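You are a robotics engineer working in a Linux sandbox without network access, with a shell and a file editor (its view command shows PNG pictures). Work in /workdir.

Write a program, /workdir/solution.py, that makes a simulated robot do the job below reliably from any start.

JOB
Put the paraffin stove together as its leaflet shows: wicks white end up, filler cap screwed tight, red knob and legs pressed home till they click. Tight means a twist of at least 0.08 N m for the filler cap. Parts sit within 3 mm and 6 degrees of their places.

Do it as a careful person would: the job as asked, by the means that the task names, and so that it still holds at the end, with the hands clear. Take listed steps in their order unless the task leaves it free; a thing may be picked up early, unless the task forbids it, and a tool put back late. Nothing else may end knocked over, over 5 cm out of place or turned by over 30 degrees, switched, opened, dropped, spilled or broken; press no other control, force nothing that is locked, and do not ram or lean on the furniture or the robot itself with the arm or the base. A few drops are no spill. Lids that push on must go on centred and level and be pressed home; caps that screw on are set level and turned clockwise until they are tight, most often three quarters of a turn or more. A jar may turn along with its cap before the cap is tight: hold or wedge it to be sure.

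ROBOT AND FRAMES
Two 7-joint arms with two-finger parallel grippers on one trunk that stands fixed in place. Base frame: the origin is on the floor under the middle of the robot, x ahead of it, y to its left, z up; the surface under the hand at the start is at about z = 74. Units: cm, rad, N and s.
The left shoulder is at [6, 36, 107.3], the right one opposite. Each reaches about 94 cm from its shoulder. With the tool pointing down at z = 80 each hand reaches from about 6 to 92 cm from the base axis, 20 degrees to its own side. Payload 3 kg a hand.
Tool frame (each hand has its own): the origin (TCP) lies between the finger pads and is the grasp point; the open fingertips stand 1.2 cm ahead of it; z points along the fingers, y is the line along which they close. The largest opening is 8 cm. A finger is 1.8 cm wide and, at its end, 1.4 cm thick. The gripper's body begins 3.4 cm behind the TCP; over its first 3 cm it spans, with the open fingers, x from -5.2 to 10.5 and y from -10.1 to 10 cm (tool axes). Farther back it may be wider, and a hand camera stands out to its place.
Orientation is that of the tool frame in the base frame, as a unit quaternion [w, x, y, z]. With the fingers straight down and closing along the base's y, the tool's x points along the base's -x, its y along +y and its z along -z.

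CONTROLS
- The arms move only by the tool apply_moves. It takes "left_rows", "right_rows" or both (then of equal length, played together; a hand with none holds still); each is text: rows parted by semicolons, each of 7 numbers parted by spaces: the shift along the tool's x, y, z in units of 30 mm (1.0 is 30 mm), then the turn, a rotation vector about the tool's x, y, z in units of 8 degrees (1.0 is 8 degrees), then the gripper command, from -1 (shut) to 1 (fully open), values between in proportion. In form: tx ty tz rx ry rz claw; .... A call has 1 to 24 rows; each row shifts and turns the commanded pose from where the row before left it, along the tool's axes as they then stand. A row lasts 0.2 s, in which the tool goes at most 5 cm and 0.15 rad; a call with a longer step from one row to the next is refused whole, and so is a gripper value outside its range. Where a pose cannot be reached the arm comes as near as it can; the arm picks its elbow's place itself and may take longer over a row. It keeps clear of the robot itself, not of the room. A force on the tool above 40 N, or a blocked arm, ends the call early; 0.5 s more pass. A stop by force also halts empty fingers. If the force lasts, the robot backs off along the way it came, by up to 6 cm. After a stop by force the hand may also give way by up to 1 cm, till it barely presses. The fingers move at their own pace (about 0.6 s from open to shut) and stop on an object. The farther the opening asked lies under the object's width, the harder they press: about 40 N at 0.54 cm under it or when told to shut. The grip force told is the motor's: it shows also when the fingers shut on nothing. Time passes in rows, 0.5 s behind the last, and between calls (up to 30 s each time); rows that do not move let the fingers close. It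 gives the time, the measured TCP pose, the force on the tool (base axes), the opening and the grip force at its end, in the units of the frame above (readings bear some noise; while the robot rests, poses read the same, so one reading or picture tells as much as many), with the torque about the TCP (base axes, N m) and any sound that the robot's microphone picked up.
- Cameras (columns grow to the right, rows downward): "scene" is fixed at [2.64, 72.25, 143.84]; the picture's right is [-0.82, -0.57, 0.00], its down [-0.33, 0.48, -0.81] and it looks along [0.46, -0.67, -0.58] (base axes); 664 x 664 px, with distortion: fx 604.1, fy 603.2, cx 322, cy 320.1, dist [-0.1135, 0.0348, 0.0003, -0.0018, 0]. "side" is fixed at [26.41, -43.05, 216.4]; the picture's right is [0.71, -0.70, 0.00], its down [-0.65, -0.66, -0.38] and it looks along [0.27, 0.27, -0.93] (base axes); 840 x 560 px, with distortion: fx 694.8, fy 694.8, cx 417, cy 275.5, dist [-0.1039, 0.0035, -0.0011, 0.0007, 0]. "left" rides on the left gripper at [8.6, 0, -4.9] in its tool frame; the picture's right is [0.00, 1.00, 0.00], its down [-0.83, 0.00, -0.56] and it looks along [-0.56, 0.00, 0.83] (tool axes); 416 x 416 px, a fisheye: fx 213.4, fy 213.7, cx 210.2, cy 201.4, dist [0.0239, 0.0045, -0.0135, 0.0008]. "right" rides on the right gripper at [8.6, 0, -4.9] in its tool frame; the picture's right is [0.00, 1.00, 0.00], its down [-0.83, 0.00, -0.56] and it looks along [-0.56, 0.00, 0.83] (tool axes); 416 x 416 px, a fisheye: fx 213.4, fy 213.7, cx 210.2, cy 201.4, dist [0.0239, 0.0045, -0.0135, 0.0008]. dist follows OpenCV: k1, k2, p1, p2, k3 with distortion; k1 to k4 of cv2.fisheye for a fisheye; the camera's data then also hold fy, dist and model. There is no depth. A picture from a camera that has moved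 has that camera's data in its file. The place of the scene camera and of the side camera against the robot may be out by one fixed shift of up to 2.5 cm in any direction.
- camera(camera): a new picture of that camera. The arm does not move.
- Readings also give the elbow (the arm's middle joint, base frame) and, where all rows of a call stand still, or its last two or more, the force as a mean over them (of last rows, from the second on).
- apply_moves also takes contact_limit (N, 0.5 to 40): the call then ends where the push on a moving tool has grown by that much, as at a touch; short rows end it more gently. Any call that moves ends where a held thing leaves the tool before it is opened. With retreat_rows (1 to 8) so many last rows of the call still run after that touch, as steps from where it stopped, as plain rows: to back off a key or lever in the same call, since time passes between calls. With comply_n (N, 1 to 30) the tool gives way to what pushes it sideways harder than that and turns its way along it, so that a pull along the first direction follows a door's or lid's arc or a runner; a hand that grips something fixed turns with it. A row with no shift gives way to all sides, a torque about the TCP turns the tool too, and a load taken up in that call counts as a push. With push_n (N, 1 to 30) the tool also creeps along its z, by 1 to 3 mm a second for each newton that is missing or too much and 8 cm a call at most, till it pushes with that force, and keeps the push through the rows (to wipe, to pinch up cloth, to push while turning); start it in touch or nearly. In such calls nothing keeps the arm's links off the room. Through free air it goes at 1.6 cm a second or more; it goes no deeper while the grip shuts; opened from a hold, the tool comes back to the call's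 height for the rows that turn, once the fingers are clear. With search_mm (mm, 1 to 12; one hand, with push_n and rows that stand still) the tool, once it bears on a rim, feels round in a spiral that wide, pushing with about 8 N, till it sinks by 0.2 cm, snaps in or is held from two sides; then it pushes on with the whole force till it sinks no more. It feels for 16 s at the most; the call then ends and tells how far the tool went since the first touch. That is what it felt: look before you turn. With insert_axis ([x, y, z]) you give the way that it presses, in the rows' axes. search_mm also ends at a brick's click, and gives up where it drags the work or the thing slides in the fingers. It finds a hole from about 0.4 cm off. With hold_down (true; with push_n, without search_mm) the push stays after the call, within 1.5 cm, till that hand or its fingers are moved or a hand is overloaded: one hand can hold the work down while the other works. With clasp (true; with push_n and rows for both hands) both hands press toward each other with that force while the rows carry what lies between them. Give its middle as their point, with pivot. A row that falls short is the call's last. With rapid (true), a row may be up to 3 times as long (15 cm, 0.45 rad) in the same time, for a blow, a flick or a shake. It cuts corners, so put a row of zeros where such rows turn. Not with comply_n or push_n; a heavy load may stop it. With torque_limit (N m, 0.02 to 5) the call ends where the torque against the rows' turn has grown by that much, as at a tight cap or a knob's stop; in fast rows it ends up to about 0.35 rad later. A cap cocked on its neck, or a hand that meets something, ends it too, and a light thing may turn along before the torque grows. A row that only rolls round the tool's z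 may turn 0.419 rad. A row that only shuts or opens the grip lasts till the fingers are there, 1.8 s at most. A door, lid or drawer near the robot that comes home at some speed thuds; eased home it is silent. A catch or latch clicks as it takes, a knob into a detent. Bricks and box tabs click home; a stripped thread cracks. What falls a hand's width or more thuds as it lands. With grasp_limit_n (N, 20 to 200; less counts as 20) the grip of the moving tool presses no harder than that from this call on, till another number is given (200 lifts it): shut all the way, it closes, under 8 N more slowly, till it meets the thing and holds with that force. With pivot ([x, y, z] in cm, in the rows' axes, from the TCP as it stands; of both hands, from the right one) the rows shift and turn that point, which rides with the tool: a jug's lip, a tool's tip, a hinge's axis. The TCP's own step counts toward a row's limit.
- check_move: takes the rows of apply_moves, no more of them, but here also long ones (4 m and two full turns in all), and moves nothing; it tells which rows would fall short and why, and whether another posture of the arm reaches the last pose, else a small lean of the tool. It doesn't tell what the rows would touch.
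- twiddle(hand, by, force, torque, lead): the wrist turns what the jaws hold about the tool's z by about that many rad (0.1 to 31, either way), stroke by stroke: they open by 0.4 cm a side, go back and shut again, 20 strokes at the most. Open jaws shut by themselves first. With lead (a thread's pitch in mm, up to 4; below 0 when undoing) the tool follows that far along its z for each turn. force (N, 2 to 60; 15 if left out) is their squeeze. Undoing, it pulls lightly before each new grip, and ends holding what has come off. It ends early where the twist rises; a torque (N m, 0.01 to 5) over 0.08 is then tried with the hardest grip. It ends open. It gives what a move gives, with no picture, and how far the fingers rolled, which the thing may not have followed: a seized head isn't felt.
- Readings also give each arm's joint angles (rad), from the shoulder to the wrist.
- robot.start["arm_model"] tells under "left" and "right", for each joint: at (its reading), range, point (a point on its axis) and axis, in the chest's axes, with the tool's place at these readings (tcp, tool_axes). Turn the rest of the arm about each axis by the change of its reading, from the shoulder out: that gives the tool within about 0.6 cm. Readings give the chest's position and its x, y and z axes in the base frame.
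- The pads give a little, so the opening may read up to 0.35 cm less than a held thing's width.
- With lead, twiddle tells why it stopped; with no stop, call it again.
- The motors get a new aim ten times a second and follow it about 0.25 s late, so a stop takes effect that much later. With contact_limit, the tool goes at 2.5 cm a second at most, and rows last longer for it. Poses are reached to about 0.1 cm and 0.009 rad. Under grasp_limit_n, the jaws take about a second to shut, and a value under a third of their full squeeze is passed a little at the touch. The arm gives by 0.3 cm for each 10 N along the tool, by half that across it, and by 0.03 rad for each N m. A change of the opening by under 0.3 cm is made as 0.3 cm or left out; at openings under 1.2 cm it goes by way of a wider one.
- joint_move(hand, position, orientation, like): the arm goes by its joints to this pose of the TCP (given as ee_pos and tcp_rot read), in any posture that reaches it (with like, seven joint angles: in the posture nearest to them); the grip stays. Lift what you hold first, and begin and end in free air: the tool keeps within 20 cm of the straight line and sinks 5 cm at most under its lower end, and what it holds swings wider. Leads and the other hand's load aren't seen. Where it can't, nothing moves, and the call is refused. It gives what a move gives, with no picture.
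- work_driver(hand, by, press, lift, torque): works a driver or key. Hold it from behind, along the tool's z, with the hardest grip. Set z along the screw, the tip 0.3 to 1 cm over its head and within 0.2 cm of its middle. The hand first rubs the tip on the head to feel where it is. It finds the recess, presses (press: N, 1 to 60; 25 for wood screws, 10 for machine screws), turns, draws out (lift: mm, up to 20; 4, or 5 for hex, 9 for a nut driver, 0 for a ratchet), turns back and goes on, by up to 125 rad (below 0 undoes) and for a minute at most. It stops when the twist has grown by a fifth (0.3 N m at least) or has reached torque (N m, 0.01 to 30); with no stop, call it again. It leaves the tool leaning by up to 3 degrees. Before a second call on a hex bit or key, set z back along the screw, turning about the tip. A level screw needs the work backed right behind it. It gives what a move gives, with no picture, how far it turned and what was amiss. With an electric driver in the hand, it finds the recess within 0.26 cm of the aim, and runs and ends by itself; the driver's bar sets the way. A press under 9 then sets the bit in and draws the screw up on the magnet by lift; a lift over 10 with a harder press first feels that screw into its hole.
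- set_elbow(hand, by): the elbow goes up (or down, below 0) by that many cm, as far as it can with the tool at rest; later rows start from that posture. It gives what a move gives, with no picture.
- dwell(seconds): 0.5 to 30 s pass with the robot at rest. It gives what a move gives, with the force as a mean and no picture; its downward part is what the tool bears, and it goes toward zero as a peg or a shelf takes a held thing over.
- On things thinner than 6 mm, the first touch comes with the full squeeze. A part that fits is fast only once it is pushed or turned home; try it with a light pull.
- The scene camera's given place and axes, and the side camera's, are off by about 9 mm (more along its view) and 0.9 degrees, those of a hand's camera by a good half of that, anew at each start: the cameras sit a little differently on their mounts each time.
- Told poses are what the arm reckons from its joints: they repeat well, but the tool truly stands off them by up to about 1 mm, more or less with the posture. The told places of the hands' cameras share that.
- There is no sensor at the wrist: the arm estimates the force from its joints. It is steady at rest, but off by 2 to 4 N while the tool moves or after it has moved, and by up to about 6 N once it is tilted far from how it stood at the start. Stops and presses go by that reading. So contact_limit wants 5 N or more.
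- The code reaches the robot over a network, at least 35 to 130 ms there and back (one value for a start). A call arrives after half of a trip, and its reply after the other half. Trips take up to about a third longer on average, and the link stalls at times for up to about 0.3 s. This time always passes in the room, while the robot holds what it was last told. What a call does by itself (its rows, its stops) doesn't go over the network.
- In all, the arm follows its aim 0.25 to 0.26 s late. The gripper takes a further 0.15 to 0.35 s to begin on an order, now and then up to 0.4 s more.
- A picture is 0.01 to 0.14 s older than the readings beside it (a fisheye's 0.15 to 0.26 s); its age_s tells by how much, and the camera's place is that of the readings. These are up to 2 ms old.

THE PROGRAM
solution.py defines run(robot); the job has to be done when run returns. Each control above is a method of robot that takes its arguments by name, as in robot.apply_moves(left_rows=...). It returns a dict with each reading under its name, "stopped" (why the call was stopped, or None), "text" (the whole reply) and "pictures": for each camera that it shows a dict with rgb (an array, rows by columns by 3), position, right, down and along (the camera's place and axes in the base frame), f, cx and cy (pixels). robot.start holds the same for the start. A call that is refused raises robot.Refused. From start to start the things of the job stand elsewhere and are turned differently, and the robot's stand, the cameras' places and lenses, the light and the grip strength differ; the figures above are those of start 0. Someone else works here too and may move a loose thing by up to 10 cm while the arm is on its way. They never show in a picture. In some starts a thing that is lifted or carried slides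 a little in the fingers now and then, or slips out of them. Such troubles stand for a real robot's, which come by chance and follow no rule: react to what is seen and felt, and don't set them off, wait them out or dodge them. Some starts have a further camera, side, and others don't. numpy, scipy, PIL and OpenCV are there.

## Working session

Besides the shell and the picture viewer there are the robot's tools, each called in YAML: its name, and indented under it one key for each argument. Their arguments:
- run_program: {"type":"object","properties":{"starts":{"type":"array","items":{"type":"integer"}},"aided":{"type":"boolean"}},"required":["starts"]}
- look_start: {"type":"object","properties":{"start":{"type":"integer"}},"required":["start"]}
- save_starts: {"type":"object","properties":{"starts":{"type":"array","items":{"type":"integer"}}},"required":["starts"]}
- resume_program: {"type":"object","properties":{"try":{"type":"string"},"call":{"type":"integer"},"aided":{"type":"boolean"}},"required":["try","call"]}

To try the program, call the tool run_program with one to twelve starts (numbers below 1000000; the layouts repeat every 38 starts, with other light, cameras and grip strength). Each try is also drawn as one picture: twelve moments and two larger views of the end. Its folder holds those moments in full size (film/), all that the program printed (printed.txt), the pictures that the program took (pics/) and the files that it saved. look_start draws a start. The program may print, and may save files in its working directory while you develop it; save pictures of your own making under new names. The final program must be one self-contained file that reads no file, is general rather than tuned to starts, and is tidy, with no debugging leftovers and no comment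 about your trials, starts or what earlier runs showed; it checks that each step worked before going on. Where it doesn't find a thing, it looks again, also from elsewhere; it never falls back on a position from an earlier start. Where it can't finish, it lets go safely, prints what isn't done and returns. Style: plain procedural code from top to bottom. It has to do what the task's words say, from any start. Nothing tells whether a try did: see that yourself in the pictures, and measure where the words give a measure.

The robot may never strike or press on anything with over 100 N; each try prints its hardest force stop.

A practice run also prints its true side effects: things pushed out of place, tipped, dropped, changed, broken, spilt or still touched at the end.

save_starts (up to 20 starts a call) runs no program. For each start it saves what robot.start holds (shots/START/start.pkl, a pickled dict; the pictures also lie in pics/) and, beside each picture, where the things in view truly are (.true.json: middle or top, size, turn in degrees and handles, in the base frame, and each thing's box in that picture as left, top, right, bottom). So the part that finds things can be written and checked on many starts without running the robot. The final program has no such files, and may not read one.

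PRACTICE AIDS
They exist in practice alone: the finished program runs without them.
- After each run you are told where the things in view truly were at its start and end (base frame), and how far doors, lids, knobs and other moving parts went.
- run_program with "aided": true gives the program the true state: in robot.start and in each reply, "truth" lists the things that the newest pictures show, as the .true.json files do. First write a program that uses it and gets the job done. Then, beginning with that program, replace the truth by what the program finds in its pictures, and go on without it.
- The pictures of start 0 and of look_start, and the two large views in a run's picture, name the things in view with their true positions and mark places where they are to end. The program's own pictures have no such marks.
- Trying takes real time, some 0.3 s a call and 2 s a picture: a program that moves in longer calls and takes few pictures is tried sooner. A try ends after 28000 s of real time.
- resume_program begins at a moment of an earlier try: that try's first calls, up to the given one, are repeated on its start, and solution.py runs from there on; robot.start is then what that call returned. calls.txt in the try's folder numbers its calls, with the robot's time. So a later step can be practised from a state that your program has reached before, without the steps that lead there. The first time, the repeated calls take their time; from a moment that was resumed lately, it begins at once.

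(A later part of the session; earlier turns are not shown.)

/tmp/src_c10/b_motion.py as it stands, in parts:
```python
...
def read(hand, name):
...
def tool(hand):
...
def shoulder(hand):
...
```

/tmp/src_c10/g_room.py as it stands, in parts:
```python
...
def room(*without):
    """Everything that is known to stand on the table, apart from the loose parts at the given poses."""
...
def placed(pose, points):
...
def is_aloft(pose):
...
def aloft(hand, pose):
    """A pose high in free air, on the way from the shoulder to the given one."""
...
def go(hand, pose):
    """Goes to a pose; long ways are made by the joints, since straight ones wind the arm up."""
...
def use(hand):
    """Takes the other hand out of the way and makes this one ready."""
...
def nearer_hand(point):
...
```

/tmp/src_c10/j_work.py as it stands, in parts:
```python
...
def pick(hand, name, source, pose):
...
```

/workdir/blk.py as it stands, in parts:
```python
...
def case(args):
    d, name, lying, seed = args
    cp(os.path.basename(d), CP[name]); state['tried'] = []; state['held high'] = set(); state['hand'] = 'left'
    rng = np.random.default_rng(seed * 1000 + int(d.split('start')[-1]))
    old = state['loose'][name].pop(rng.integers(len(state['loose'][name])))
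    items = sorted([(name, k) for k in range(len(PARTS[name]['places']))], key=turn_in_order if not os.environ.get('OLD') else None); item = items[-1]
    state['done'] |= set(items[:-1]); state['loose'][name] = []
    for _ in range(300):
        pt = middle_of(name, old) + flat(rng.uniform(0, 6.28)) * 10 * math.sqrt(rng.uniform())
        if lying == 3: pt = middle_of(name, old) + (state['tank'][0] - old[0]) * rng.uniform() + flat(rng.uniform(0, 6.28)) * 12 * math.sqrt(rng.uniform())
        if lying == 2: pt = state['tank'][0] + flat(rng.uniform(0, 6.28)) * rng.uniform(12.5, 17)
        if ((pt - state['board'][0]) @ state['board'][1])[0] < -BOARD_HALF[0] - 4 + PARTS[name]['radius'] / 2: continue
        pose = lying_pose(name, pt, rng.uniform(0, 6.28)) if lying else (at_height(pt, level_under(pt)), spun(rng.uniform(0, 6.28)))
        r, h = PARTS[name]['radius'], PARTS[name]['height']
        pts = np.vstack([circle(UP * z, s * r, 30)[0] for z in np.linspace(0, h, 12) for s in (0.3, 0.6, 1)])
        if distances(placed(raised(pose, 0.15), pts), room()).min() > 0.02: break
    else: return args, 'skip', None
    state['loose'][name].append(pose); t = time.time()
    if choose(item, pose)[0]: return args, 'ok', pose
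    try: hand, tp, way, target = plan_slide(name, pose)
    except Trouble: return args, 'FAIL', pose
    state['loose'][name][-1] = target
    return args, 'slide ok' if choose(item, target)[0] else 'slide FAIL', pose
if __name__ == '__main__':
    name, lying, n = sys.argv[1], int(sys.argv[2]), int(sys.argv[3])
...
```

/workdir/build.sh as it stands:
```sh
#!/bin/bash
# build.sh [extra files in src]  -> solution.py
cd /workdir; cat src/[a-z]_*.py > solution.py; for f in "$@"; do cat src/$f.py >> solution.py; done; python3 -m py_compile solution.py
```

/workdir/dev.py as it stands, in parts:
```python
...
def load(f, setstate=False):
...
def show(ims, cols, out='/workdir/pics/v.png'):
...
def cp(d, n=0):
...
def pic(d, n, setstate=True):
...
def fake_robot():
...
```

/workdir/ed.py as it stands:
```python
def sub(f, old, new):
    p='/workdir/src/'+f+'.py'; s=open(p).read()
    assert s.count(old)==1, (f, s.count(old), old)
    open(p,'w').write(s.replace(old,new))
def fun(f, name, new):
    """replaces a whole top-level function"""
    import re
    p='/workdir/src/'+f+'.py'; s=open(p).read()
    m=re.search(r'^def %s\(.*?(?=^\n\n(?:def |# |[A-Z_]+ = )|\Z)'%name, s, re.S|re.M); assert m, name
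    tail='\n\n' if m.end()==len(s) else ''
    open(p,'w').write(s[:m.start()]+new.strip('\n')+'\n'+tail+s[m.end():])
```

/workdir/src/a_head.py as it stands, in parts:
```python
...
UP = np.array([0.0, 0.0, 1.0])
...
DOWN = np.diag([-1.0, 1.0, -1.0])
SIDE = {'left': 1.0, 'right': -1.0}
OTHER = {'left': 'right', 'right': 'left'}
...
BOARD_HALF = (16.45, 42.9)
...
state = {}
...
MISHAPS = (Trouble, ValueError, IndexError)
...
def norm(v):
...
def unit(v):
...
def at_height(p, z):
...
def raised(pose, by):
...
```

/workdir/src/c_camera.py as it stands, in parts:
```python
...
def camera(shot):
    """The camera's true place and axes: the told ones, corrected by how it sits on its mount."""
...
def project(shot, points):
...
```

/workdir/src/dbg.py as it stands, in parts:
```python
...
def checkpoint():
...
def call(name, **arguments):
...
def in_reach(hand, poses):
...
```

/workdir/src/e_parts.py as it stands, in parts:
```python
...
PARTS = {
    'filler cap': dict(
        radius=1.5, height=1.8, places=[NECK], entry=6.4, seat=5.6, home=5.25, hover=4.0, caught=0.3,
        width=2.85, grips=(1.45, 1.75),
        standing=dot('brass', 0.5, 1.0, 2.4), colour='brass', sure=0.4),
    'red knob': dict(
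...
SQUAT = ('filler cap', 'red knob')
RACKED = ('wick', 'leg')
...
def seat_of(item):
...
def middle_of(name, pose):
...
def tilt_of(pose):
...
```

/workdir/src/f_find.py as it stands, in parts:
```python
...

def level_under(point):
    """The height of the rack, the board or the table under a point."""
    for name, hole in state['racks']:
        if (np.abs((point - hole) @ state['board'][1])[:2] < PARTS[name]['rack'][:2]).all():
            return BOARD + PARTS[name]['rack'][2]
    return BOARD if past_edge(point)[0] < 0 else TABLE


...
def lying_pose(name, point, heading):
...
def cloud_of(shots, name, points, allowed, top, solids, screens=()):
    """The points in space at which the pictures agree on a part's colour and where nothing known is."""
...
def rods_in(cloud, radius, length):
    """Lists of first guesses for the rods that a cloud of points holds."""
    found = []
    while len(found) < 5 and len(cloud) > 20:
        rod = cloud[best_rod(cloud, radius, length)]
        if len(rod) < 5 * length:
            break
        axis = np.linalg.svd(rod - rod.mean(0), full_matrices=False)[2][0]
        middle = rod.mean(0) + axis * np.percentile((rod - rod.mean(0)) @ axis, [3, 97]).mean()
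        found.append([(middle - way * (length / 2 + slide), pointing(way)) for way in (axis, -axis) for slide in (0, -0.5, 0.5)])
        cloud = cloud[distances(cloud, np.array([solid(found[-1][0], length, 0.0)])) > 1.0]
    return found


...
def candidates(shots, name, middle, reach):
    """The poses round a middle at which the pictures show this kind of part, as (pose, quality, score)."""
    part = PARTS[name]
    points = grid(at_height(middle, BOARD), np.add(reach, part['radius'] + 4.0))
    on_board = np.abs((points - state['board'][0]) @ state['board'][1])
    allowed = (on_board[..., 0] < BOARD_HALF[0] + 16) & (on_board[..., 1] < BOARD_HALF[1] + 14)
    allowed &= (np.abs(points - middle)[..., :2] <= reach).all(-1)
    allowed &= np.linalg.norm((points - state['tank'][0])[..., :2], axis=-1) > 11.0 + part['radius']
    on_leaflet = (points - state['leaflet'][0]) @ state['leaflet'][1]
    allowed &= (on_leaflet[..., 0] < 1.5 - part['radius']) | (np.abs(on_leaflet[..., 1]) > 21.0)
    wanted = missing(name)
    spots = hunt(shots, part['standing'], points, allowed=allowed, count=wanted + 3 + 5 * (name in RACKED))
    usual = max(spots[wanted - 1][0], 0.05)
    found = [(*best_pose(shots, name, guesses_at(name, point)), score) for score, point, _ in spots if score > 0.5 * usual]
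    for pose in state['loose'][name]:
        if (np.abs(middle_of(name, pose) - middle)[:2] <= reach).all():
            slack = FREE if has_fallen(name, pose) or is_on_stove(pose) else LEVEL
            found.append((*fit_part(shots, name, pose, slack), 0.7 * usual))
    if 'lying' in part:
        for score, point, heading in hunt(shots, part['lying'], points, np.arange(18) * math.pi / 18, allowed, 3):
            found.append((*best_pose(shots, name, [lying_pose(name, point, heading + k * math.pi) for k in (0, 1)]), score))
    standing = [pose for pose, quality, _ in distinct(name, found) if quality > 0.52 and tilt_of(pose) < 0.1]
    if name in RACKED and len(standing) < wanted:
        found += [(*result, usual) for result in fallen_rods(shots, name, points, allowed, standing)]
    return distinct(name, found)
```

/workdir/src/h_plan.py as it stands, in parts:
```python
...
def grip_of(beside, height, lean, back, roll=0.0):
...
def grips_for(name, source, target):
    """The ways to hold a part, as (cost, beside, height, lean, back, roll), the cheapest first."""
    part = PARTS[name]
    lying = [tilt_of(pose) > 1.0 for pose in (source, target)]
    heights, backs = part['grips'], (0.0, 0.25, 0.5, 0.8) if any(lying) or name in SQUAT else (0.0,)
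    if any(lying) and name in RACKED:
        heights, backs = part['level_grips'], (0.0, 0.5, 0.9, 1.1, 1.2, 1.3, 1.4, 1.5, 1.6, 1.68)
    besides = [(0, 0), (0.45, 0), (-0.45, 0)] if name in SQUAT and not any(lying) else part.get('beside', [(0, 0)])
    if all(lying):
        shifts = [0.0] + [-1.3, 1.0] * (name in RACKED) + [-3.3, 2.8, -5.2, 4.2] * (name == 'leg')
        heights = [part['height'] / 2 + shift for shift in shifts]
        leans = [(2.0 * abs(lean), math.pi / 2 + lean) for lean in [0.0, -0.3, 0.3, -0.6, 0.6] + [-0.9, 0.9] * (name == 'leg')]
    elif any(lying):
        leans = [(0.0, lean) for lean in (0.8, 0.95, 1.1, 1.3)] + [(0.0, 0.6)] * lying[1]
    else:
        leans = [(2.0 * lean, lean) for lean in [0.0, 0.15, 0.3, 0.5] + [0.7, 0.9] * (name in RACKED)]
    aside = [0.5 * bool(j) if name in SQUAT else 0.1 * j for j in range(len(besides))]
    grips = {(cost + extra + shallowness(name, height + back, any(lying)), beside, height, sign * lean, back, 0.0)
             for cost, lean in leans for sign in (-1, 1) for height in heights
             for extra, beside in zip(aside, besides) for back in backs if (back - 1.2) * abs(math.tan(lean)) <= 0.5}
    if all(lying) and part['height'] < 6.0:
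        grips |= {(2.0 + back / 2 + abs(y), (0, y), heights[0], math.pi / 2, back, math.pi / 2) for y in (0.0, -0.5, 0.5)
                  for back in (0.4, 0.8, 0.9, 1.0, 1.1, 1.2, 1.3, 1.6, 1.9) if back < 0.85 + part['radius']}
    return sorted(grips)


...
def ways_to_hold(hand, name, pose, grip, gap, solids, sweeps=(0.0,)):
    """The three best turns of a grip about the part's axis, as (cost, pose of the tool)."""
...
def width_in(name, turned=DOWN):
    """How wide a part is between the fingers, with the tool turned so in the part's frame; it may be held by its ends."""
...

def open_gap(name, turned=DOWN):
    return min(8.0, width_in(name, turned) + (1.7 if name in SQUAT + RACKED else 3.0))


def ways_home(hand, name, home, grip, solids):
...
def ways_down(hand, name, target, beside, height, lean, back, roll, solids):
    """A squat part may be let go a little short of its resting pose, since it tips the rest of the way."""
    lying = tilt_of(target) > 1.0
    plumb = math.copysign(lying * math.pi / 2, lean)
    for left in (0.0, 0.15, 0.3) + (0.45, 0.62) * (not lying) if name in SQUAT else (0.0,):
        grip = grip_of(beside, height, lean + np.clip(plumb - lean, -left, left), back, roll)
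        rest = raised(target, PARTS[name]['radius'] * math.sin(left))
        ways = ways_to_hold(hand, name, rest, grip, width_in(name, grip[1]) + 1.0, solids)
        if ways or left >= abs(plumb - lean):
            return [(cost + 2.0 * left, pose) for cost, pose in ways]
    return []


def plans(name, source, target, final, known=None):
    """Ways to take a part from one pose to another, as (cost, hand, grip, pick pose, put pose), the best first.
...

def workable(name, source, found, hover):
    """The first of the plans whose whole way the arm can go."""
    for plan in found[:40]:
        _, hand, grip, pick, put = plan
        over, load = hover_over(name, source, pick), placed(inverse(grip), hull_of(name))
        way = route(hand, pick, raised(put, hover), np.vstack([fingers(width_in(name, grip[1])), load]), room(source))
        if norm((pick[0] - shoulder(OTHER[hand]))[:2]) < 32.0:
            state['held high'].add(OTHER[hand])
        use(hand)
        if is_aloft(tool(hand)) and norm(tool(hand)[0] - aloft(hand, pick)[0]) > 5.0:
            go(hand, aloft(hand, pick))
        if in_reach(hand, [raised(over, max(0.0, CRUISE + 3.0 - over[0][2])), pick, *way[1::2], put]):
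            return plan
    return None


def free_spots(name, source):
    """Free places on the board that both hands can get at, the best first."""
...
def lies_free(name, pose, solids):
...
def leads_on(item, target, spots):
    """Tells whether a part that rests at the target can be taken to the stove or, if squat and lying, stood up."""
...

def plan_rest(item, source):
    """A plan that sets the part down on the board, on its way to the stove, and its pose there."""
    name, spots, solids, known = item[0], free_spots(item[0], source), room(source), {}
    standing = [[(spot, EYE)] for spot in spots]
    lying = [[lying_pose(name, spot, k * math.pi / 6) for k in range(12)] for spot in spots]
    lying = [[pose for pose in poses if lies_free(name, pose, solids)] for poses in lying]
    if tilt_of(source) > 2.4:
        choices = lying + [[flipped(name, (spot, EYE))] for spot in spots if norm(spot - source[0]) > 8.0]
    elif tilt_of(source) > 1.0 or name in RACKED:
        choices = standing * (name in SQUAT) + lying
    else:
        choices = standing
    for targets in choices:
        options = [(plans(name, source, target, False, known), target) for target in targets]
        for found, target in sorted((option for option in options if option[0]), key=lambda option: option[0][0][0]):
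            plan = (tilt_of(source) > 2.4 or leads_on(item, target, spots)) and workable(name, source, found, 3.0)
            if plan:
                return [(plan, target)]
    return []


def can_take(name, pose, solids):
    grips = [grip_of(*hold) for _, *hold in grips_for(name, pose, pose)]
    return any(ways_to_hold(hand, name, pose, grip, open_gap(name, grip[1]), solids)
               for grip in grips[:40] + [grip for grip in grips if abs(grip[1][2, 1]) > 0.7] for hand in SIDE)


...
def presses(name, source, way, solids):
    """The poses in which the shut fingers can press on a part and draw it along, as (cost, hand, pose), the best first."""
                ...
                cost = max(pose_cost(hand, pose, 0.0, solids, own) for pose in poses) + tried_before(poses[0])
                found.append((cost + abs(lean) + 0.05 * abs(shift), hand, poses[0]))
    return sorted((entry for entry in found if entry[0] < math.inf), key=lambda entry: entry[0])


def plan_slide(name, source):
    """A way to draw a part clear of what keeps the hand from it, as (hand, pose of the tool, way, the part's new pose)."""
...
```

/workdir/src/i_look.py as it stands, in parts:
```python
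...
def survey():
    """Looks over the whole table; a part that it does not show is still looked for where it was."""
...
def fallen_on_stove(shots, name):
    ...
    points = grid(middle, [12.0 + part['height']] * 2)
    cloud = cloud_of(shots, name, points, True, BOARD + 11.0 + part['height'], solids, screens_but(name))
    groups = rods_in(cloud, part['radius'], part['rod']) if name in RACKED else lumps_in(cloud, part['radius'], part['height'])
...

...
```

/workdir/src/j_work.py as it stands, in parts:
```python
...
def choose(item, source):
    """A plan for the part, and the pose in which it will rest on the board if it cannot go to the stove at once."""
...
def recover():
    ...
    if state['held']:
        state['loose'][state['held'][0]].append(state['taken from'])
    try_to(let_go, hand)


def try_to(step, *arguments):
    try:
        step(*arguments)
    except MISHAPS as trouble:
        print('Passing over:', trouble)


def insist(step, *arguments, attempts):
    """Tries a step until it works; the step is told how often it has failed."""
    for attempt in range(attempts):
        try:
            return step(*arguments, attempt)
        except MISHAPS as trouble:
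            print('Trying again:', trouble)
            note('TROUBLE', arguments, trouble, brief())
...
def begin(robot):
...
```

View /workdir/pics/v.png

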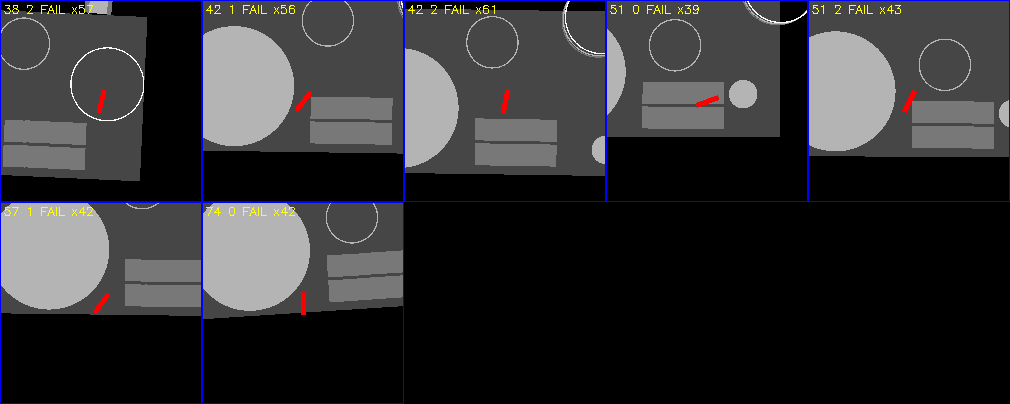

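```bash
cd /workdir; cat > /tmp/e8.py <<'EOF'
exec(open('/workdir/ed.py').read())
sub('h_plan', """    return sorted(grips)
""", """    if all(lying) and name == 'wick':
        grips |= {(2.0 + cost + back / 2 + 2.0 * abs(roll), (0, 0), heights[0], lean, back, roll) for cost, lean in leans
                  for back in (0.9, 1.1, 1.2, 1.3) for roll in (-0.65, -0.35, 0.35, 0.65)}
    return sorted(grips)
""")
fun('h_plan', 'open_gap', '''def open_gap(name, turned=DOWN):
    askew = abs(turned[2, 1]) * (abs(turned[2, 1]) < 0.7)
    return min(8.0, width_in(name, turned) + 2.5 * askew + (1.7 if name in SQUAT + RACKED else 3.0))
''')
sub('h_plan', """    \"\"\"A squat part may be let go a little short of its resting pose, since it tips the rest of the way.\"\"\"
    lying = tilt_of(target) > 1.0
""", """    \"\"\"The ways to set a part down; fingers that closed on it askew have turned it square.

    A squat part may be let go a little short of its resting pose, since it tips the rest of the way.
    \"\"\"
    lying, roll = tilt_of(target) > 1.0, roll * (roll > 1.0)
""")
sub('h_plan', "[grip for grip in grips if abs(grip[1][2, 1]) > 0.7]", "[grip for grip in grips if abs(grip[1][2, 1]) > 0.1]")
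EOF
python3 /tmp/e8.py; python3 final.py >/dev/null; timeout 560 python3 blk.py wick 3 3; python3 blkv.py /tmp/blk_wic_3.pkl; cat > /tmp/t.py <<'EOF'
exec(open('/workdir/dev.py').read())
import os
def note(*a): pass
fake_robot()
R = pickle.load(open('/tmp/blk_wic_3.pkl', 'rb'))
for (d, name, lying, seed), res, pose in R:
    if res == 'ok': continue
    cp(os.path.basename(d), 2); state['tried'] = []; state['held high'] = set(); state['hand'] = 'left'
    state['loose'][name] = [pose]; S = room(pose)
    n = [(hand, np.round(hold[1:5], 2).tolist()) for _, *hold in grips_for(name, pose, pose) for hand in SIDE if ways_to_hold(hand, name, pose, grip_of(*hold), open_gap(name, grip_of(*hold)[1]), S)]
    print(d.split('start')[-1], seed, res, middle_of(name, pose), 'picks', len(n), n[:2], can_take(name, pose, S))
EOF
timeout 300 python3 /tmp/t.py
```

```text
wick lyinglyinglying {'slide ok': 4, 'ok': 27, 'FAIL': 5} 246 s
38 0 slide ok [59.23  -3.527 75.67 ] picks 0 [] False
38 2 FAIL [ 56.928 -31.996  75.67 ] picks 0 [] False
42 1 FAIL [ 56.144 -17.662  75.67 ] picks 0 [] False
51 0 slide ok [ 39.145 -17.982  76.87 ] picks 0 [] False
51 2 FAIL [43.054 -4.415 75.67 ] picks 0 [] False
57 1 FAIL [41.785 -8.593 75.67 ] picks 0 [] False
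68 1 slide ok [61.696 -7.844 75.67 ] picks 4 [('left', [2.35, 1.87, 1.2, 0.65]), ('right', [2.35, 1.87, 1.2, 0.65])] True
74 0 FAIL [ 42.458 -10.816  75.67 ] picks 14 [('left', [1.05, -1.87, 1.3, 0.0]), ('left', [1.05, 1.87, 1.3, 0.0])] True
74 2 slide ok [ 51.784 -27.1    76.87 ] picks 0 [] False
```

```bash
cd /workdir; cat > /tmp/t.py <<'EOF'
exec(open('/workdir/dev.py').read())
import os
def note(*a): pass
fake_robot()
R = pickle.load(open('/tmp/blk_wic_3.pkl', 'rb'))
for (d, name, lying, seed), res, pose in R:
    if (d[-2:], seed) not in (('74', 0), ('68', 1)): continue
    cp(os.path.basename(d), 2); state['tried'] = []; state['held high'] = set(); state['hand'] = 'left'
    items = sorted([(name, k) for k in range(8)], key=turn_in_order); item = items[-1]; state['done'] |= set(items[:-1])
    state['loose'][name] = [pose]; S = room(pose)
    spots = free_spots(name, pose); known = {}; print(d[-2:], state['tank'][0], seat_of(item))
    for spot in spots:
        o = [(plans(name, pose, t, False, known), t) for t in [lying_pose(name, spot, k * math.pi / 6) for k in range(12)]]
        print(spot[:2].round(0), ''.join('x' if not lies_free(name, t, S) else ('Y' if f else 'y') if leads_on(item, t, spots) else 'n' if f else '-' for f, t in o))
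EOF
timeout 570 python3 /tmp/t.py
```

```text
68 [55.17   6.346 75.201] [51.566  7.836 81.551]
[47. 23.] ------y--nn-
[ 62. -11.] ------------
[53. 25.] -----y----n-
[66. -7.] ------------
[ 57. -16.] ---yy----n--
[69. -1.] ------------
[ 68. -13.] -----y------
[ 68. -25.] ------------
[71. 14.] ------nnn---
[53. 32.] ---n---n-yy-
[55. 44.] -----n-nn---
[54. 38.] ------------
74 [52.994 -0.109 75.23 ] [49.284  1.096 81.58 ]
[43. 16.] ---n--y---n-
[49. 18.] -----y-----n
[ 69. -11.] y----------y
[55. 17.] ----y--nn---
[50. 24.] y-nnnnnnyyyy
[68. 10.] -yy---nnn---
[61. 14.] --y---nnnn--
[69. -5.] y---------yy
[50. 30.] ----nn-n--y-
[ 59. -20.] ------------
[51. 36.] -yyynnnnn---
[ 69. -17.] yy---------y
[ 70. -29.] -y----------
[ 60. -32.] ------------
[ 54. -39.] ------------
[ 68. -23.] yy--------yy
```

```bash
cd /workdir; cat > /tmp/e9.py <<'EOF'
exec(open('/workdir/ed.py').read())
sub('h_plan', '''def plan_rest(item, source):
    """A plan that sets the part down on the board, on its way to the stove, and its pose there."""
''', '''def lies_open(name, pose, solids):
    """Tells whether a lying part is easy to take from straight above."""
    grip = grip_of((0, 0), PARTS[name]['height'] / 2, math.pi / 2, max(0.0, 1.45 - PARTS[name]['radius']))
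    return any(cost < 1.5 for hand in SIDE for cost, _ in ways_to_hold(hand, name, pose, grip, open_gap(name), solids))


def plan_rest(item, source):
    """A plan that sets the part down on the board, on its way to the stove or at least in the open, and its pose there."""
''')
sub('h_plan', '''    for targets in choices:
        options = [(plans(name, source, target, False, known), target) for target in targets]
        for found, target in sorted((option for option in options if option[0]), key=lambda option: option[0][0][0]):
            plan = (tilt_of(source) > 2.4 or leads_on(item, target, spots)) and workable(name, source, found, 3.0)
            if plan:
                return [(plan, target)]
    return []
''', '''    passed = []
    for targets in choices:
        options = [(plans(name, source, target, False, known), target) for target in targets]
        for found, target in sorted((option for option in options if option[0]), key=lambda option: option[0][0][0]):
            plan = (tilt_of(source) > 2.4 or leads_on(item, target, spots)) and workable(name, source, found, 3.0)
            if plan:
                return [(plan, target)]
            passed += [(found, target)] * (tilt_of(target) > 1.0 and norm(target[0] - source[0]) > 8.0)
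    for found, target in passed:
        plan = lies_open(name, target, solids) and workable(name, source, found, 3.0)
        if plan:
            return [(plan, target)]
    return []
''')
s=open('/workdir/blk.py').read()
a=s.index("    if choose(item, pose)[0]"); b=s.index("if __name__")
s=s[:a]+'''    first, hist = pose, ''
    for _ in range(6):
        plan, resting = choose(item, pose)
        if plan and resting is None: return args, 'ok ' + hist, first
        if plan: hist += 'r'; pose = resting
        else:
            try: pose = plan_slide(name, pose)[3]; hist += 's'
            except Trouble: break
        state['loose'][name][-1] = pose
    return args, 'FAIL ' + hist, first
'''+s[b:]
open('/workdir/blk.py','w').write(s)
EOF
python3 /tmp/e9.py; python3 final.py; echo slide > mode.txt; ./build.sh dbg e18; tail -3 runs/049_start1001/calls.txt; (timeout 3000 python3 blk.py wick 3 3; timeout 3000 python3 blk.py wick 1 4) > /tmp/blk.out 2>&1 &
```

```text
unused top ['run'] twice set()
unused local get_to_know {'attempt'}
unused local prepare {'attempt'}
2192 lines; long: []
1088 2369.8 s apply_moves
1089 2372.6 s apply_moves
1090 2375.4 s joint_move
```

resume_program:
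  try: "runs/049_start1001"
  call: 1090

```text
start 1001: the program ran to its end; ended at 2545 s after 96 calls; force stops 0; side effects: none; picture: runs/050_start1001/film.png
truly, at the start (base frame, cm): stove tank middle [44.9, 10.4, 79.1], turned -90.0 degrees; wick middle [35.8, -7.1, 77.5], turned -90.0 degrees; wick middle [35.8, -11.1, 77.5], turned -90.0 degrees; wick middle [35.8, -15.1, 77.5], turned -90.0 degrees; wick middle [35.7, -19.1, 77.5], turned -90.0 degrees; wick middle [40.8, -7.1, 77.5], turned -90.0 degrees; wick middle [40.8, -11.1, 77.5], turned -90.0 degrees; wick middle [40.8, -15.1, 77.5], turned -90.0 degrees; heat shield middle [61.8, -32.3, 79.5], turned -48.0 degrees; wick middle [40.7, -19.1, 77.5], turned -90.0 degrees; inner flame sleeve middle [40.5, -25.1, 79.5], turned 162.0 degrees; outer flame sleeve middle [50.3, -11.5, 79.3], turned 23.0 degrees; pan support middle [60.1, 46.3, 76.5], turned 106.0 degrees; stove leg middle [36.6, 43.9, 81.5], turned -90.0 degrees; stove leg middle [36.5, 38.4, 81.5], turned -90.0 degrees; filler cap middle [35.6, 27.0, 76.1], turned -120.0 degrees
truly, at the end (base frame, cm): stove tank middle [44.9, 10.3, 79.1], turned -91.0 degrees; wick middle [48.5, 8.8, 83.9], turned -41.0 degrees; wick middle [46.5, 13.9, 83.9], turned -30.0 degrees; wick middle [41.3, 11.9, 83.9], turned -72.0 degrees; wick middle [43.4, 6.7, 83.9], turned -21.0 degrees; wick middle [46.3, 6.7, 83.9], turned -147.0 degrees; wick middle [48.5, 11.8, 83.9], turned -14.0 degrees; wick middle [43.4, 13.9, 83.9], turned -3.0 degrees; heat shield middle [44.9, 10.3, 86.3], turned -6.0 degrees; wick middle [41.3, 8.9, 83.9], turned -64.0 degrees; inner flame sleeve middle [45.0, 10.3, 85.9], turned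 -169.0 degrees; outer flame sleeve middle [45.0, 10.4, 85.7], turned 57.0 degrees; pan support middle [60.1, 46.3, 76.5], turned 106.0 degrees; stove leg middle [44.0, 23.6, 75.8], turned 74.0 degrees; stove leg middle [49.4, 2.3, 86.7], turned -114.0 degrees; filler cap middle [38.3, 2.6, 81.3], turned -133.0 degrees
Stopped: the tank was not found
Not done: filler cap, red knob, wick, wick, wick, wick, wick, wick, wick, wick, inner sleeve, outer sleeve, heat shield, leg, leg, leg, pan support
```

```bash
cd /workdir; cat > src/e19.py <<'EOF'

def run(robot):
    begin(robot)
    for hand in SIDE:
        insist(get_to_know, hand, attempts=3)
    insist(prepare, attempts=3)
    checkpoint()
EOF
cat > src/e18.py <<'EOF'

def resume():
    state.update(pickle.load(open('/workdir/runs/051_start1001/cp_00.pkl', 'rb'))); call('dwell', seconds=0.5)
    state['done'] = {(name, k) for name in PARTS for k in range(len(PARTS[name]['places']))} - {('leg', 2), ('pan support', 0)}
    state['loose'] = {name: state['loose'][name] * (name == 'pan support') for name in PARTS}
    state['jaws'] = {h: float(read(h, 'opening')) for h in SIDE}
    survey()
    checkpoint()
    return True
if 'slide' in open('/workdir/mode.txt').read():
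    _grips_for = grips_for
    def grips_for(name, source, target):
        return [g for g in _grips_for(name, source, target) if not (name == 'leg' and tilt_of(source) > 1 and (not 4.5 < g[2] < 9.05 or abs(abs(g[3]) - 1.57) > 0.8))]
EOF
./build.sh dbg e19
```

```text
(no output)
```

run_program:
  starts: [1001]
  aided: true

```text
start 1001: the program ran to its end; ended at 93 s after 50 calls; force stops 0; side effects: none; picture: runs/051_start1001/film.png
truly, at the start (base frame, cm): stove tank middle [44.9, 10.4, 79.1], turned -90.0 degrees; wick middle [35.8, -7.1, 77.5], turned -90.0 degrees; wick middle [35.8, -11.1, 77.5], turned -90.0 degrees; wick middle [35.8, -15.1, 77.5], turned -90.0 degrees; wick middle [35.7, -19.1, 77.5], turned -90.0 degrees; wick middle [40.8, -7.1, 77.5], turned -90.0 degrees; wick middle [40.8, -11.1, 77.5], turned -90.0 degrees; wick middle [40.8, -15.1, 77.5], turned -90.0 degrees; heat shield middle [61.8, -32.3, 79.5], turned -48.0 degrees; wick middle [40.7, -19.1, 77.5], turned -90.0 degrees; inner flame sleeve middle [40.5, -25.1, 79.5], turned 162.0 degrees; outer flame sleeve middle [50.3, -11.5, 79.3], turned 23.0 degrees; pan support middle [60.1, 46.3, 76.5], turned 106.0 degrees; stove leg middle [36.6, 43.9, 81.5], turned -90.0 degrees; stove leg middle [36.5, 38.4, 81.5], turned -90.0 degrees; filler cap middle [35.6, 27.0, 76.1], turned -120.0 degrees
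truly, at the end (base frame, cm): stove tank middle [44.9, 10.4, 79.1], turned -90.0 degrees; wick middle [35.8, -7.1, 77.5], turned -90.0 degrees; wick middle [35.8, -11.1, 77.5], turned -90.0 degrees; wick middle [35.8, -15.1, 77.5], turned -90.0 degrees; wick middle [35.7, -19.1, 77.5], turned -90.0 degrees; wick middle [40.8, -7.1, 77.5], turned -90.0 degrees; wick middle [40.8, -11.1, 77.5], turned -90.0 degrees; wick middle [40.8, -15.1, 77.5], turned -90.0 degrees; heat shield middle [61.8, -32.3, 79.5], turned -48.0 degrees; wick middle [40.7, -19.1, 77.5], turned -90.0 degrees; inner flame sleeve middle [40.5, -25.1, 79.5], turned 162.0 degrees; outer flame sleeve middle [50.3, -11.5, 79.3], turned 23.0 degrees; pan support middle [60.1, 46.3, 76.5], turned 106.0 degrees; stove leg middle [36.6, 43.9, 81.5], turned -90.0 degrees; stove leg middle [36.5, 38.4, 81.5], turned -90.0 degrees; filler cap middle [35.6, 27.0, 76.1], turned -120.0 degrees
```

```bash
cd /workdir; ls runs/051_start1001/cp*; ./build.sh dbg e18; cat /tmp/blk.out
```

```text
runs/051_start1001/cp_00.pkl
wick lyinglyinglying {'ok sr': 3, 'ok ': 10, 'FAIL ': 4, 'ok r': 17, 'ok rr': 2} 251 s
wick lying {'ok r': 24, 'ok ': 19, 'FAIL ': 3, 'ok sr': 1, 'ok rr': 1} 338 s
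```

resume_program:
  try: "runs/049_start1001"
  call: 1090

```text
start 1001: the program ran to its end; ended at 3005 s after 275 calls; force stops 0; side effects: none; picture: runs/052_start1001/film.png
truly, at the start (base frame, cm): stove tank middle [44.9, 10.4, 79.1], turned -90.0 degrees; wick middle [35.8, -7.1, 77.5], turned -90.0 degrees; wick middle [35.8, -11.1, 77.5], turned -90.0 degrees; wick middle [35.8, -15.1, 77.5], turned -90.0 degrees; wick middle [35.7, -19.1, 77.5], turned -90.0 degrees; wick middle [40.8, -7.1, 77.5], turned -90.0 degrees; wick middle [40.8, -11.1, 77.5], turned -90.0 degrees; wick middle [40.8, -15.1, 77.5], turned -90.0 degrees; heat shield middle [61.8, -32.3, 79.5], turned -48.0 degrees; wick middle [40.7, -19.1, 77.5], turned -90.0 degrees; inner flame sleeve middle [40.5, -25.1, 79.5], turned 162.0 degrees; outer flame sleeve middle [50.3, -11.5, 79.3], turned 23.0 degrees; pan support middle [60.1, 46.3, 76.5], turned 106.0 degrees; stove leg middle [36.6, 43.9, 81.5], turned -90.0 degrees; stove leg middle [36.5, 38.4, 81.5], turned -90.0 degrees; filler cap middle [35.6, 27.0, 76.1], turned -120.0 degrees
truly, at the end (base frame, cm): stove tank middle [44.9, 10.3, 79.1], turned -91.0 degrees; wick middle [48.5, 8.8, 83.9], turned -41.0 degrees; wick middle [41.3, 11.9, 83.9], turned -72.0 degrees; wick middle [43.4, 6.7, 83.9], turned -21.0 degrees; wick middle [46.3, 6.7, 83.9], turned -147.0 degrees; wick middle [48.5, 11.8, 83.9], turned -14.0 degrees; wick middle [43.4, 13.9, 83.9], turned -3.0 degrees; heat shield middle [44.9, 10.3, 86.3], turned -6.0 degrees; inner flame sleeve middle [45.0, 10.3, 85.9], turned -169.0 degrees; outer flame sleeve middle [45.0, 10.4, 85.7], turned 57.0 degrees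; pan support middle [60.1, 46.3, 76.5], turned 106.0 degrees; stove leg middle [35.7, 25.8, 75.8], turned 77.0 degrees; stove leg middle [49.4, 2.3, 86.7], turned -114.0 degrees; filler cap middle [38.3, 2.6, 81.3], turned -133.0 degrees; stove leg middle [49.6, 18.3, 86.7], turned 179.0 degrees; red knob middle [38.4, 18.2, 81.8], turned -143.0 degrees
Trying again: no leg was found
Trying again: the right hand did not get to its place
Passing over: the right hand did not get to its place
Trying again: the right hand did not get to its place
Passing over: the right hand did not get to its place
Trying again: the right hand did not get to its place
Passing over: the right hand did not get to its place
Trying again: the right hand did not get to its place
Passing over: the right hand did not get to its place
Trying again: the right hand did not get to its place
Passing over: the right hand did not get to its place
Stopped: too many tries have failed
Passing over: the right hand did not get to its place
Not done: leg, pan support
```

```bash
cd /workdir; cut -c1-220 runs/052_start1001/log.txt | head -50; cat /tmp/blk.out
```

```text
2380 p0 unwind [ 0.87 -0.35  0.04  2.11  0.01  1.38  0.9 ] [ 33.45  -0.32 119.98] None None
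2403 p5 unwind [-0.68 -0.72  0.02  2.35  0.01  1.52 -0.67] [ 32.03 -56.   121.97] None None
2405 p5 unwind [ 0.23 -0.35  0.01  2.11  0.01  1.38  0.24] [ 49.74  25.37 120.01] None None
2422 p10 tank [44.89 10.29 75.23] shift [ 0.01 -0.02  0.04] -0.0085 0.73
2422 p10 rod leg [ 17.18 -32.68  74.43] 84 [0.39, 0.39, 0.41, 0.42, 0.42, 0.4]
2422 p10 rod leg [16.98 -7.89 74.01] 85 [0.41, 0.42, 0.4, 0.42, 0.41, 0.42]
2422 p10 rod leg [ 17.31 -38.91  74.8 ] 93 [0.37, 0.36, 0.37, 0.26, 0.27, 0.28]
2422 p10 rod leg [17.8  26.03 75.33] 102 [0.37, 0.37, 0.37, 0.36, 0.37, 0.36]
2422 p10 rod leg [52.56 41.07 75.8 ] 81 [0.33, 0.3, 0.3, 0.37, 0.37, 0.37]
2422 p10 stock leg [17.47, -45.2, 75.16] t1.62 q0.25 s1.42; [56.16, 36.0, 74.77] t1.41 q0.25 s1.42;
2422 p10 stock pan support [60.02, 46.09, 75.13] t0.11 q0.77 s0.28;
2422 p10 checkpoint 15
2435 p10 unwind [-0.68 -0.73  0.02  2.35  0.01  1.52 -0.67] [ 31.98  55.97 121.99] None None
2438 p10 unwind [ 0.68 -0.35  0.01  2.11  0.    1.38  0.69] [ 40.44  -6.99 120.01] None None
2460 p15 unwind [-0.68 -0.72  0.01  2.35  0.01  1.52 -0.67] [ 31.99 -55.98 122.  ] None None
2463 p15 unwind [ 0.43 -0.35  0.02  2.11  0.01  1.38  0.45] [ 46.46  16.22 119.98] None None
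2479 p20 tank [44.84 10.32 75.28] shift [-0.06  0.03  0.05] 0.0011 0.71
2479 p20 rod leg [ 17.7  -34.26  74.94] 98 [0.27, 0.33, 0.31, 0.33, 0.33, 0.32]
2479 p20 rod leg [18.39  3.35 75.56] 87 [0.37, 0.36, 0.34, 0.32, 0.35, 0.34]
2479 p20 rod leg [ 18.69 -34.03  76.37] 79 [0.2, 0.21, 0.27, 0.21, 0.22, 0.2]
2479 p20 rod leg [ 17.68 -12.39  74.82] 80 [0.35, 0.32, 0.35, 0.32, 0.26, 0.29]
2479 p20 rod leg [18.29 11.55 75.57] 87 [0.35, 0.36, 0.34, 0.37, 0.35, 0.35]
2479 p20 stock leg [18.33, 9.64, 75.25] t1.52 q0.25 s1.50; [18.27, 5.26, 75.28] t1.53 q0.25 s1.50;
2479 p20 stock pan support [60.01, 46.11, 75.15] t0.11 q0.80 s0.33;
2493 p20 unwind [-0.68 -0.73  0.01  2.35  0.01  1.52 -0.67] [ 31.96  55.95 122.01] None None
2496 p20 unwind [ 0.78 -0.35  0.03  2.11  0.01  1.38  0.8 ] [ 37.04  -3.35 120.05] None None
2519 p25 unwind [-0.68 -0.72  0.02  2.35  0.01  1.52 -0.67] [ 32.02 -55.99 121.99] None None
2521 p25 unwind [ 0.17 -0.35  0.01  2.11  0.    1.38  0.18] [ 50.38  28.16 120.03] None None
2537 p30 tank [44.86 10.29 75.25] shift [ 0.02 -0.02 -0.03] -0.0018 0.65
2537 p30 rod leg [18.9   8.41 75.9 ] 91 [0.32, 0.32, 0.33, 0.33, 0.34, 0.32]
2537 p30 rod leg [19.37  9.51 76.48] 86 [0.32, 0.33, 0.32, 0.32, 0.3, 0.35]
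2537 p30 rod leg [ 17.22 -35.88  74.33] 85 [0.25, 0.28, 0.22, 0.27, 0.39, 0.27]
2537 p30 rod leg [ 19.31 -33.48  76.61] 84 [0.23, 0.3, 0.27, 0.25, 0.24, 0.29]
2537 p30 rod leg [18.21 39.92 75.33] 81 [0.39, 0.35, 0.43, 0.42, 0.39, 0.4]
2537 p30 rod leg [32.92 49.16 81.86] 39 [0.34, 0.34, 0.33, 0.35]
2537 p30 stock leg [17.06, 33.8, 74.53] t1.41 q0.31 s1.29; [77.74, -2.85, 74.0] t0.00 q0.23 s1.29;
2537 p30 stock pan support [60.01, 46.11, 75.15] t0.11 q0.76 s0.32;
2552 p30 unwind [-0.68 -0.72  0.02  2.35  0.02  1.52 -0.67] [ 31.94  55.98 121.96] None None
2555 p30 unwind [ 0.83 -0.35  0.04  2.1   0.01  1.39  0.87] [ 34.95  -1.45 120.02] None None
2578 p35 unwind [-0.68 -0.73  0.02  2.35  0.01  1.51 -0.67] [ 32.03 -56.   121.97] None None
2581 p35 unwind [ 0.39 -0.35  0.01  2.11  0.01  1.38  0.4 ] [ 47.35  18.25 120.01] None None
2597 p40 tank [44.87 10.3  75.26] shift [0.01 0.01 0.01] 0.0024 0.74
2597 p40 rod leg [ 16.98 -38.71  74.14] 88 [0.49, 0.48, 0.31, 0.34, 0.35, 0.39]
2597 p40 rod leg [ 17.07 -11.69  74.31] 86 [0.42, 0.41, 0.41, 0.43, 0.4, 0.43]
2597 p40 rod leg [52.55 41.29 75.72] 92 [0.32, 0.32, 0.29, 0.3, 0.29, 0.34]
2597 p40 rod leg [17.39 23.26 74.83] 101 [0.4, 0.4, 0.4, 0.4, 0.41, 0.39]
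2597 p40 rod leg [63.77 39.11 80.38] 119 [0.44, 0.42, 0.44, 0.32, 0.46, 0.22]
2597 p40 stock leg [58.82, 36.74, 83.47] t2.08 q0.34 s1.27; [49.78, 47.09, 75.2] t0.00 q0.29 s1.03;
2597 p40 stock pan support [59.98, 46.1, 75.16] t0.11 q0.79 s0.30;
2610 p40 unwind [-0.68 -0.73  0.02  2.35  0.01  1.52 -0.67] [ 31.99  55.99 121.95] None None
wick lyinglyinglying {'ok sr': 3, 'ok ': 10, 'FAIL ': 4, 'ok r': 17, 'ok rr': 2} 251 s
wick lying {'ok r': 24, 'ok ': 19, 'FAIL ': 3, 'ok sr': 1, 'ok rr': 1} 338 s
```

```bash
cd /workdir; grep -v "rod leg\|stock pan" runs/052_start1001/log.txt | awk '$1>2660' | grep -v "unwind.*None None" | cut -c1-260 | head -40; grep -n "right" runs/052_start1001/joints.txt | tail -32 | head -14 | cut -c1-200
```

```text
2714 p60 tank [44.87 10.29 75.24] shift [ 0.02 -0.05 -0.02] -0.0013 0.67
2714 p60 stock leg [77.31, -2.82, 74.0] t0.00 q0.24 s1.22; [17.5, 2.44, 74.88] t1.53 q0.20 s1.37;
2773 p70 tank [44.85 10.3  75.28] shift [-0.01  0.01  0.04] 0.0013 0.72
2773 p70 stock leg [55.24, 35.91, 75.74] t1.52 q0.24 s1.27; [17.29, -2.44, 74.54] t1.51 q0.23 s1.27;
2773 p70 TROUBLE (('leg', 2),) no leg was found 
2790 p73 tank [44.89 10.31 75.21] shift [ 0.04  0.01 -0.06] -0.0042 0.63
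2790 p73 home [ 0.04 -0.02  0.17] 0.002 0.28 0.0
2794 p74 tank [44.89 10.31 75.22] shift [-0.    0.    0.01] 0.0001 0.6
2794 p74 home [ 0.06 -0.03  0.13] 0.004 0.26 0.0
2798 p75 tank [44.87 10.31 75.23] shift [-0.02 -0.    0.01] 0.0005 0.66
2798 p75 home [ 0.03 -0.01  0.11] 0.01 0.27 0.0
2798 p75 NOTE stray [-0.01  0.04  0.11] 0.01 [0.27, 0.27, 0.26]
2848 p85 tank [44.86 10.29 75.25] shift [-0.01 -0.02  0.01] 0.0015 0.64
2848 p85 stock leg [17.5, 1.74, 74.73] t1.56 q0.30 s1.18; [19.75, 2.93, 76.81] t1.57 q0.25 s1.18;
2913 p94 tank [44.89 10.33 75.21] shift [ 0.02  0.03 -0.04] -0.0018 0.71
2913 p94 NOTE on stove leg 4798 [21.31 25.46 77.35] 91 0.31 2.67 3.35
2913 p94 NOTE on stove leg 4798 [ 19.99 -11.24  76.02] 89 0.42 1.33 2.02
2913 p94 NOTE on stove leg 4798 [20.21 11.93 77.53] 89 0.32 2.91 3.53
2913 p94 NOTE on stove leg 4798 [43.91 23.62 75.76] 90 0.78 -0.01 0.56
2913 p94 NOTE on stove leg 4798 [19.93 25.74 74.16] 93 0.33 -0.71 0.16
2947 p97 stock leg [37.84, 25.36, 75.78] t1.57 q0.80 s0.76; [48.7, 22.2, 75.81] t1.57 q0.54 s1.08;
2963 p97 NOTE slide right [39.71 24.78 77.88] [-9.12  2.65  0.  ] lean 0.60
2981 p97 NOTE on it [-0.06  0.14 -0.01] [0.3 0.6 1.4]
2989 p97 NOTE slid [-9.09  2.72 -0.75] [1.6 0.3 3.2] 
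2995 p97 TROUBLE (('leg', 2),) the right hand did not get to its place 
2998 p97 TROUBLE (('leg', 2),) the right hand did not get to its place right hand out of reach, approached as far as the arm can: row 1 (row 1: the arm would meet the other arm; short by 3.9 cm and 0.0 rad)
3000 p97 TROUBLE (('leg', 2),) the right hand did not get to its place right hand out of reach, approached as far as the arm can: row 1 (row 1: the arm would meet the other arm; short by 3.9 cm and 0.0 rad)
3002 p97 TROUBLE (('leg', 2),) the right hand did not get to its place right hand out of reach, approached as far as the arm can: row 1 (row 1: the arm would meet the other arm; short by 3.9 cm and 0.0 rad)
3003 p97 TROUBLE (('leg', 2),) the right hand did not get to its place right hand out of reach, approached as far as the arm can: row 1 (row 1: the arm would meet the other arm; short by 3.9 cm and 0.0 rad)
102:2748 right apply_moves 0.723 -0.227 -0.309 2.538 0.283 0.922 1.141 42.760 -15.490 98.820 -0.138 0.430 0.890 0.063 8.110 -37.480 139.900 
103:2750 right apply_moves 0.684 -0.360 -0.145 2.115 -0.054 1.377 1.461 45.180 -14.000 120.050 0.003 0.436 0.900 0.002 4.100 -39.090 139.800 
104:2754 right joint_move -0.681 -0.724 0.016 2.347 0.012 1.518 -0.668 32.010 -56.030 121.970 0.001 0.001 1.000 0.001 -5.420 -26.620 136.410 
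118:2808 right joint_move 0.719 -0.351 0.030 2.112 0.009 1.381 0.747 38.830 -5.260 119.990 0.001 0.001 1.000 0.000 3.500 -37.910 139.790 
119:2810 right apply_moves 0.693 0.002 -0.009 2.260 0.209 1.126 0.567 40.350 -3.980 98.790 -0.151 -0.002 0.989 0.000 12.490 -30.700 138.900 
120:2813 right apply_moves 0.401 -0.202 -0.260 2.477 -0.007 1.161 0.157 44.280 -29.970 98.770 -0.151 -0.001 0.989 0.000 8.190 -37.390 139.900 
121:2817 right apply_moves 0.387 0.009 -0.305 2.264 -0.297 1.049 -0.841 54.690 -35.980 98.860 -0.127 -0.515 0.844 -0.081 14.510 -35.200 138.780 
122:2820 right apply_moves 0.562 0.405 -0.288 1.707 0.204 1.337 0.206 62.260 -15.990 98.830 -0.148 0.001 0.989 0.003 24.000 -27.490 133.210 
123:2824 right apply_moves 0.724 0.040 -0.262 2.244 0.374 0.958 1.131 49.850 -9.300 98.800 -0.135 0.429 0.891 0.064 14.310 -31.490 138.600 
124:2826 right apply_moves 0.742 -0.356 -0.164 2.110 -0.058 1.384 1.496 44.390 -12.580 120.020 -0.001 0.434 0.901 0.000 4.390 -39.300 139.810 
125:2830 right joint_move -0.682 -0.728 0.017 2.349 0.014 1.515 -0.667 31.980 -56.010 121.970 0.002 0.002 1.000 0.000 -5.380 -26.500 136.400 
156:2965 right apply_moves -0.679 -0.728 0.016 2.349 0.012 1.515 -0.663 32.000 -56.010 121.970 0.002 0.002 1.000 -0.001 -5.510 -26.600 136.410 
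157:2969 right joint_move 1.051 -0.349 0.014 2.110 0.000 1.381 -1.292 27.790 3.360 119.960 0.001 0.924 -0.383 0.002 4.390 -38.590 139.820 
158:2972 right apply_moves 1.192 0.798 0.016 1.326 -0.567 1.328 -0.929 39.650 24.840 90.110 0.113 0.884 -0.364 0.271 16.410 -9.600 123.400 
```

```bash
cd /workdir; cat > /tmp/e10.py <<'EOF'
exec(open('/workdir/ed.py').read())
sub('h_plan', '''        if norm((pick[0] - shoulder(OTHER[hand]))[:2]) < 32.0:
            state['held high'].add(OTHER[hand])
        use(hand)
        if is_aloft(tool(hand)) and norm(tool(hand)[0] - aloft(hand, pick)[0]) > 5.0:
            go(hand, aloft(hand, pick))
''', '''        get_ready(hand, pick)
''')
sub('h_plan', '''def workable(''', '''def get_ready(hand, pose):
    """Brings both arms to where the reach to a pose can be checked."""
    if norm((pose[0] - shoulder(OTHER[hand]))[:2]) < 32.0:
        state['held high'].add(OTHER[hand])
    use(hand)
    if is_aloft(tool(hand)) and norm(tool(hand)[0] - aloft(hand, pose)[0]) > 5.0:
        go(hand, aloft(hand, pose))


def workable(''')
sub('h_plan', '''            use(hand)
            if in_reach(hand, [raised(pose, 15.0), pose, (pose[0] + way, pose[1])]):''', '''            end = pose[0] + way, pose[1]
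            get_ready(hand, end)
            if in_reach(hand, [raised(pose, 15.0), pose, end, raised(end, 15.0)]):''')
sub('h_plan', "                found.append((cost + abs(lean) + 0.05 * abs(shift), hand, poses[0]))", "                found.append((cost + abs(lean) + 0.05 * abs(shift) + 0.5 * (hand != nearer_hand(top)), hand, poses[0]))")
sub('j_work', '''        state['loose'][state['held'][0]].append(state['taken from'])
    try_to(let_go, hand)


def try_to(step, *arguments):
    try:
        step(*arguments)
    except MISHAPS as trouble:
        print('Passing over:', trouble)
''', '''        state['loose'][state['held'][0]].append(state['taken from'])
    for _ in range(3):
        if try_to(let_go, hand):
            return
        p, R = tool(hand)
        away = unit(at_height(p - shoulder(OTHER[hand]), 0.0)) + unit(at_height(shoulder(hand) - p, 0.0)) / 2
        try_to(touch, hand, (p + 4.0 * away + 2.0 * UP, R), 0.5, 10)


def try_to(step, *arguments):
    """Tells whether a step that the work can do without has worked."""
    try:
        step(*arguments)
    except MISHAPS as trouble:
        print('Passing over:', trouble)
        return False
    return True
''')
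sub('f_find', '''    on_board = np.abs((points - state['board'][0]) @ state['board'][1])
    allowed = (on_board[..., 0] < BOARD_HALF[0] + 16) & (on_board[..., 1] < BOARD_HALF[1] + 14)
    allowed &= (np.abs(points - middle)[..., :2] <= reach).all(-1)
''', '''    allowed = on_table(points) & (np.abs(points - middle)[..., :2] <= reach).all(-1)
''')
sub('f_find', '''def level_under(''', '''def on_table(points):
    """Which points lie over the board or the table round it, whose front edge is close to the board's."""
    x, y, _ = np.moveaxis((points - state['board'][0]) @ state['board'][1], -1, 0)
    return (x > -BOARD_HALF[0] - 9.0) & (x < BOARD_HALF[0] + 16.0) & (np.abs(y) < BOARD_HALF[1] + 14.0)


def level_under(''')
sub('i_look', "cloud_of(shots, name, points, True, ", "cloud_of(shots, name, points, on_table(points), ")
sub('f_find', "while len(found) < 5 and len(cloud) > 20:\n        rod", "while len(found) < 7 and len(cloud) > 20:\n        rod")
EOF
python3 /tmp/e10.py; python3 final.py; cat > /tmp/t.py <<'EOF'
exec(open('/workdir/dev.py').read())
import os
# how far in front of the board do things stand, and where does the table end?
ims = []
for d in sorted(glob.glob('/workdir/runs/047_*'))[:12:2] + ['/workdir/runs/051_start1001']:
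    b = os.path.basename(d); cp(b, 0); S = dict(state)
    shots = [pic(b, n, False) for n in range(11, 21)]
    P = placed(state['board'], np.stack([*np.meshgrid(np.arange(36, -36, -0.4), np.arange(66, -66, -0.4), indexing='ij'), np.full((180, 330), -1.2)], -1))
    tot, wt = 0, 1e-6
    for s in shots:
        u = project(s, P).astype(np.float32); w = cv2.remap(s['clear'], u, None, 1) * (unit(UP) @ np.moveaxis((camera(s)[0] - P) / np.linalg.norm(camera(s)[0] - P, axis=-1, keepdims=True), -1, 1)) ** 12
        tot = tot + cv2.remap(s['raw'].astype(np.float32), u, None, 1) * w[..., None]; wt = wt + w
    im = (tot / wt[..., None])[..., ::-1].astype(np.uint8).copy()
    m = on_table(P).astype(np.uint8); cv2.drawContours(im, cv2.findContours(m, 0, 1)[0], -1, (255, 0, 255), 1); ims.append(im)
show(ims, 4)
EOF
python3 /tmp/t.py; ./build.sh dbg e18
```

```text
unused top ['run'] twice set()
unused local get_to_know {'attempt'}
unused local prepare {'attempt'}
2210 lines; long: []
```

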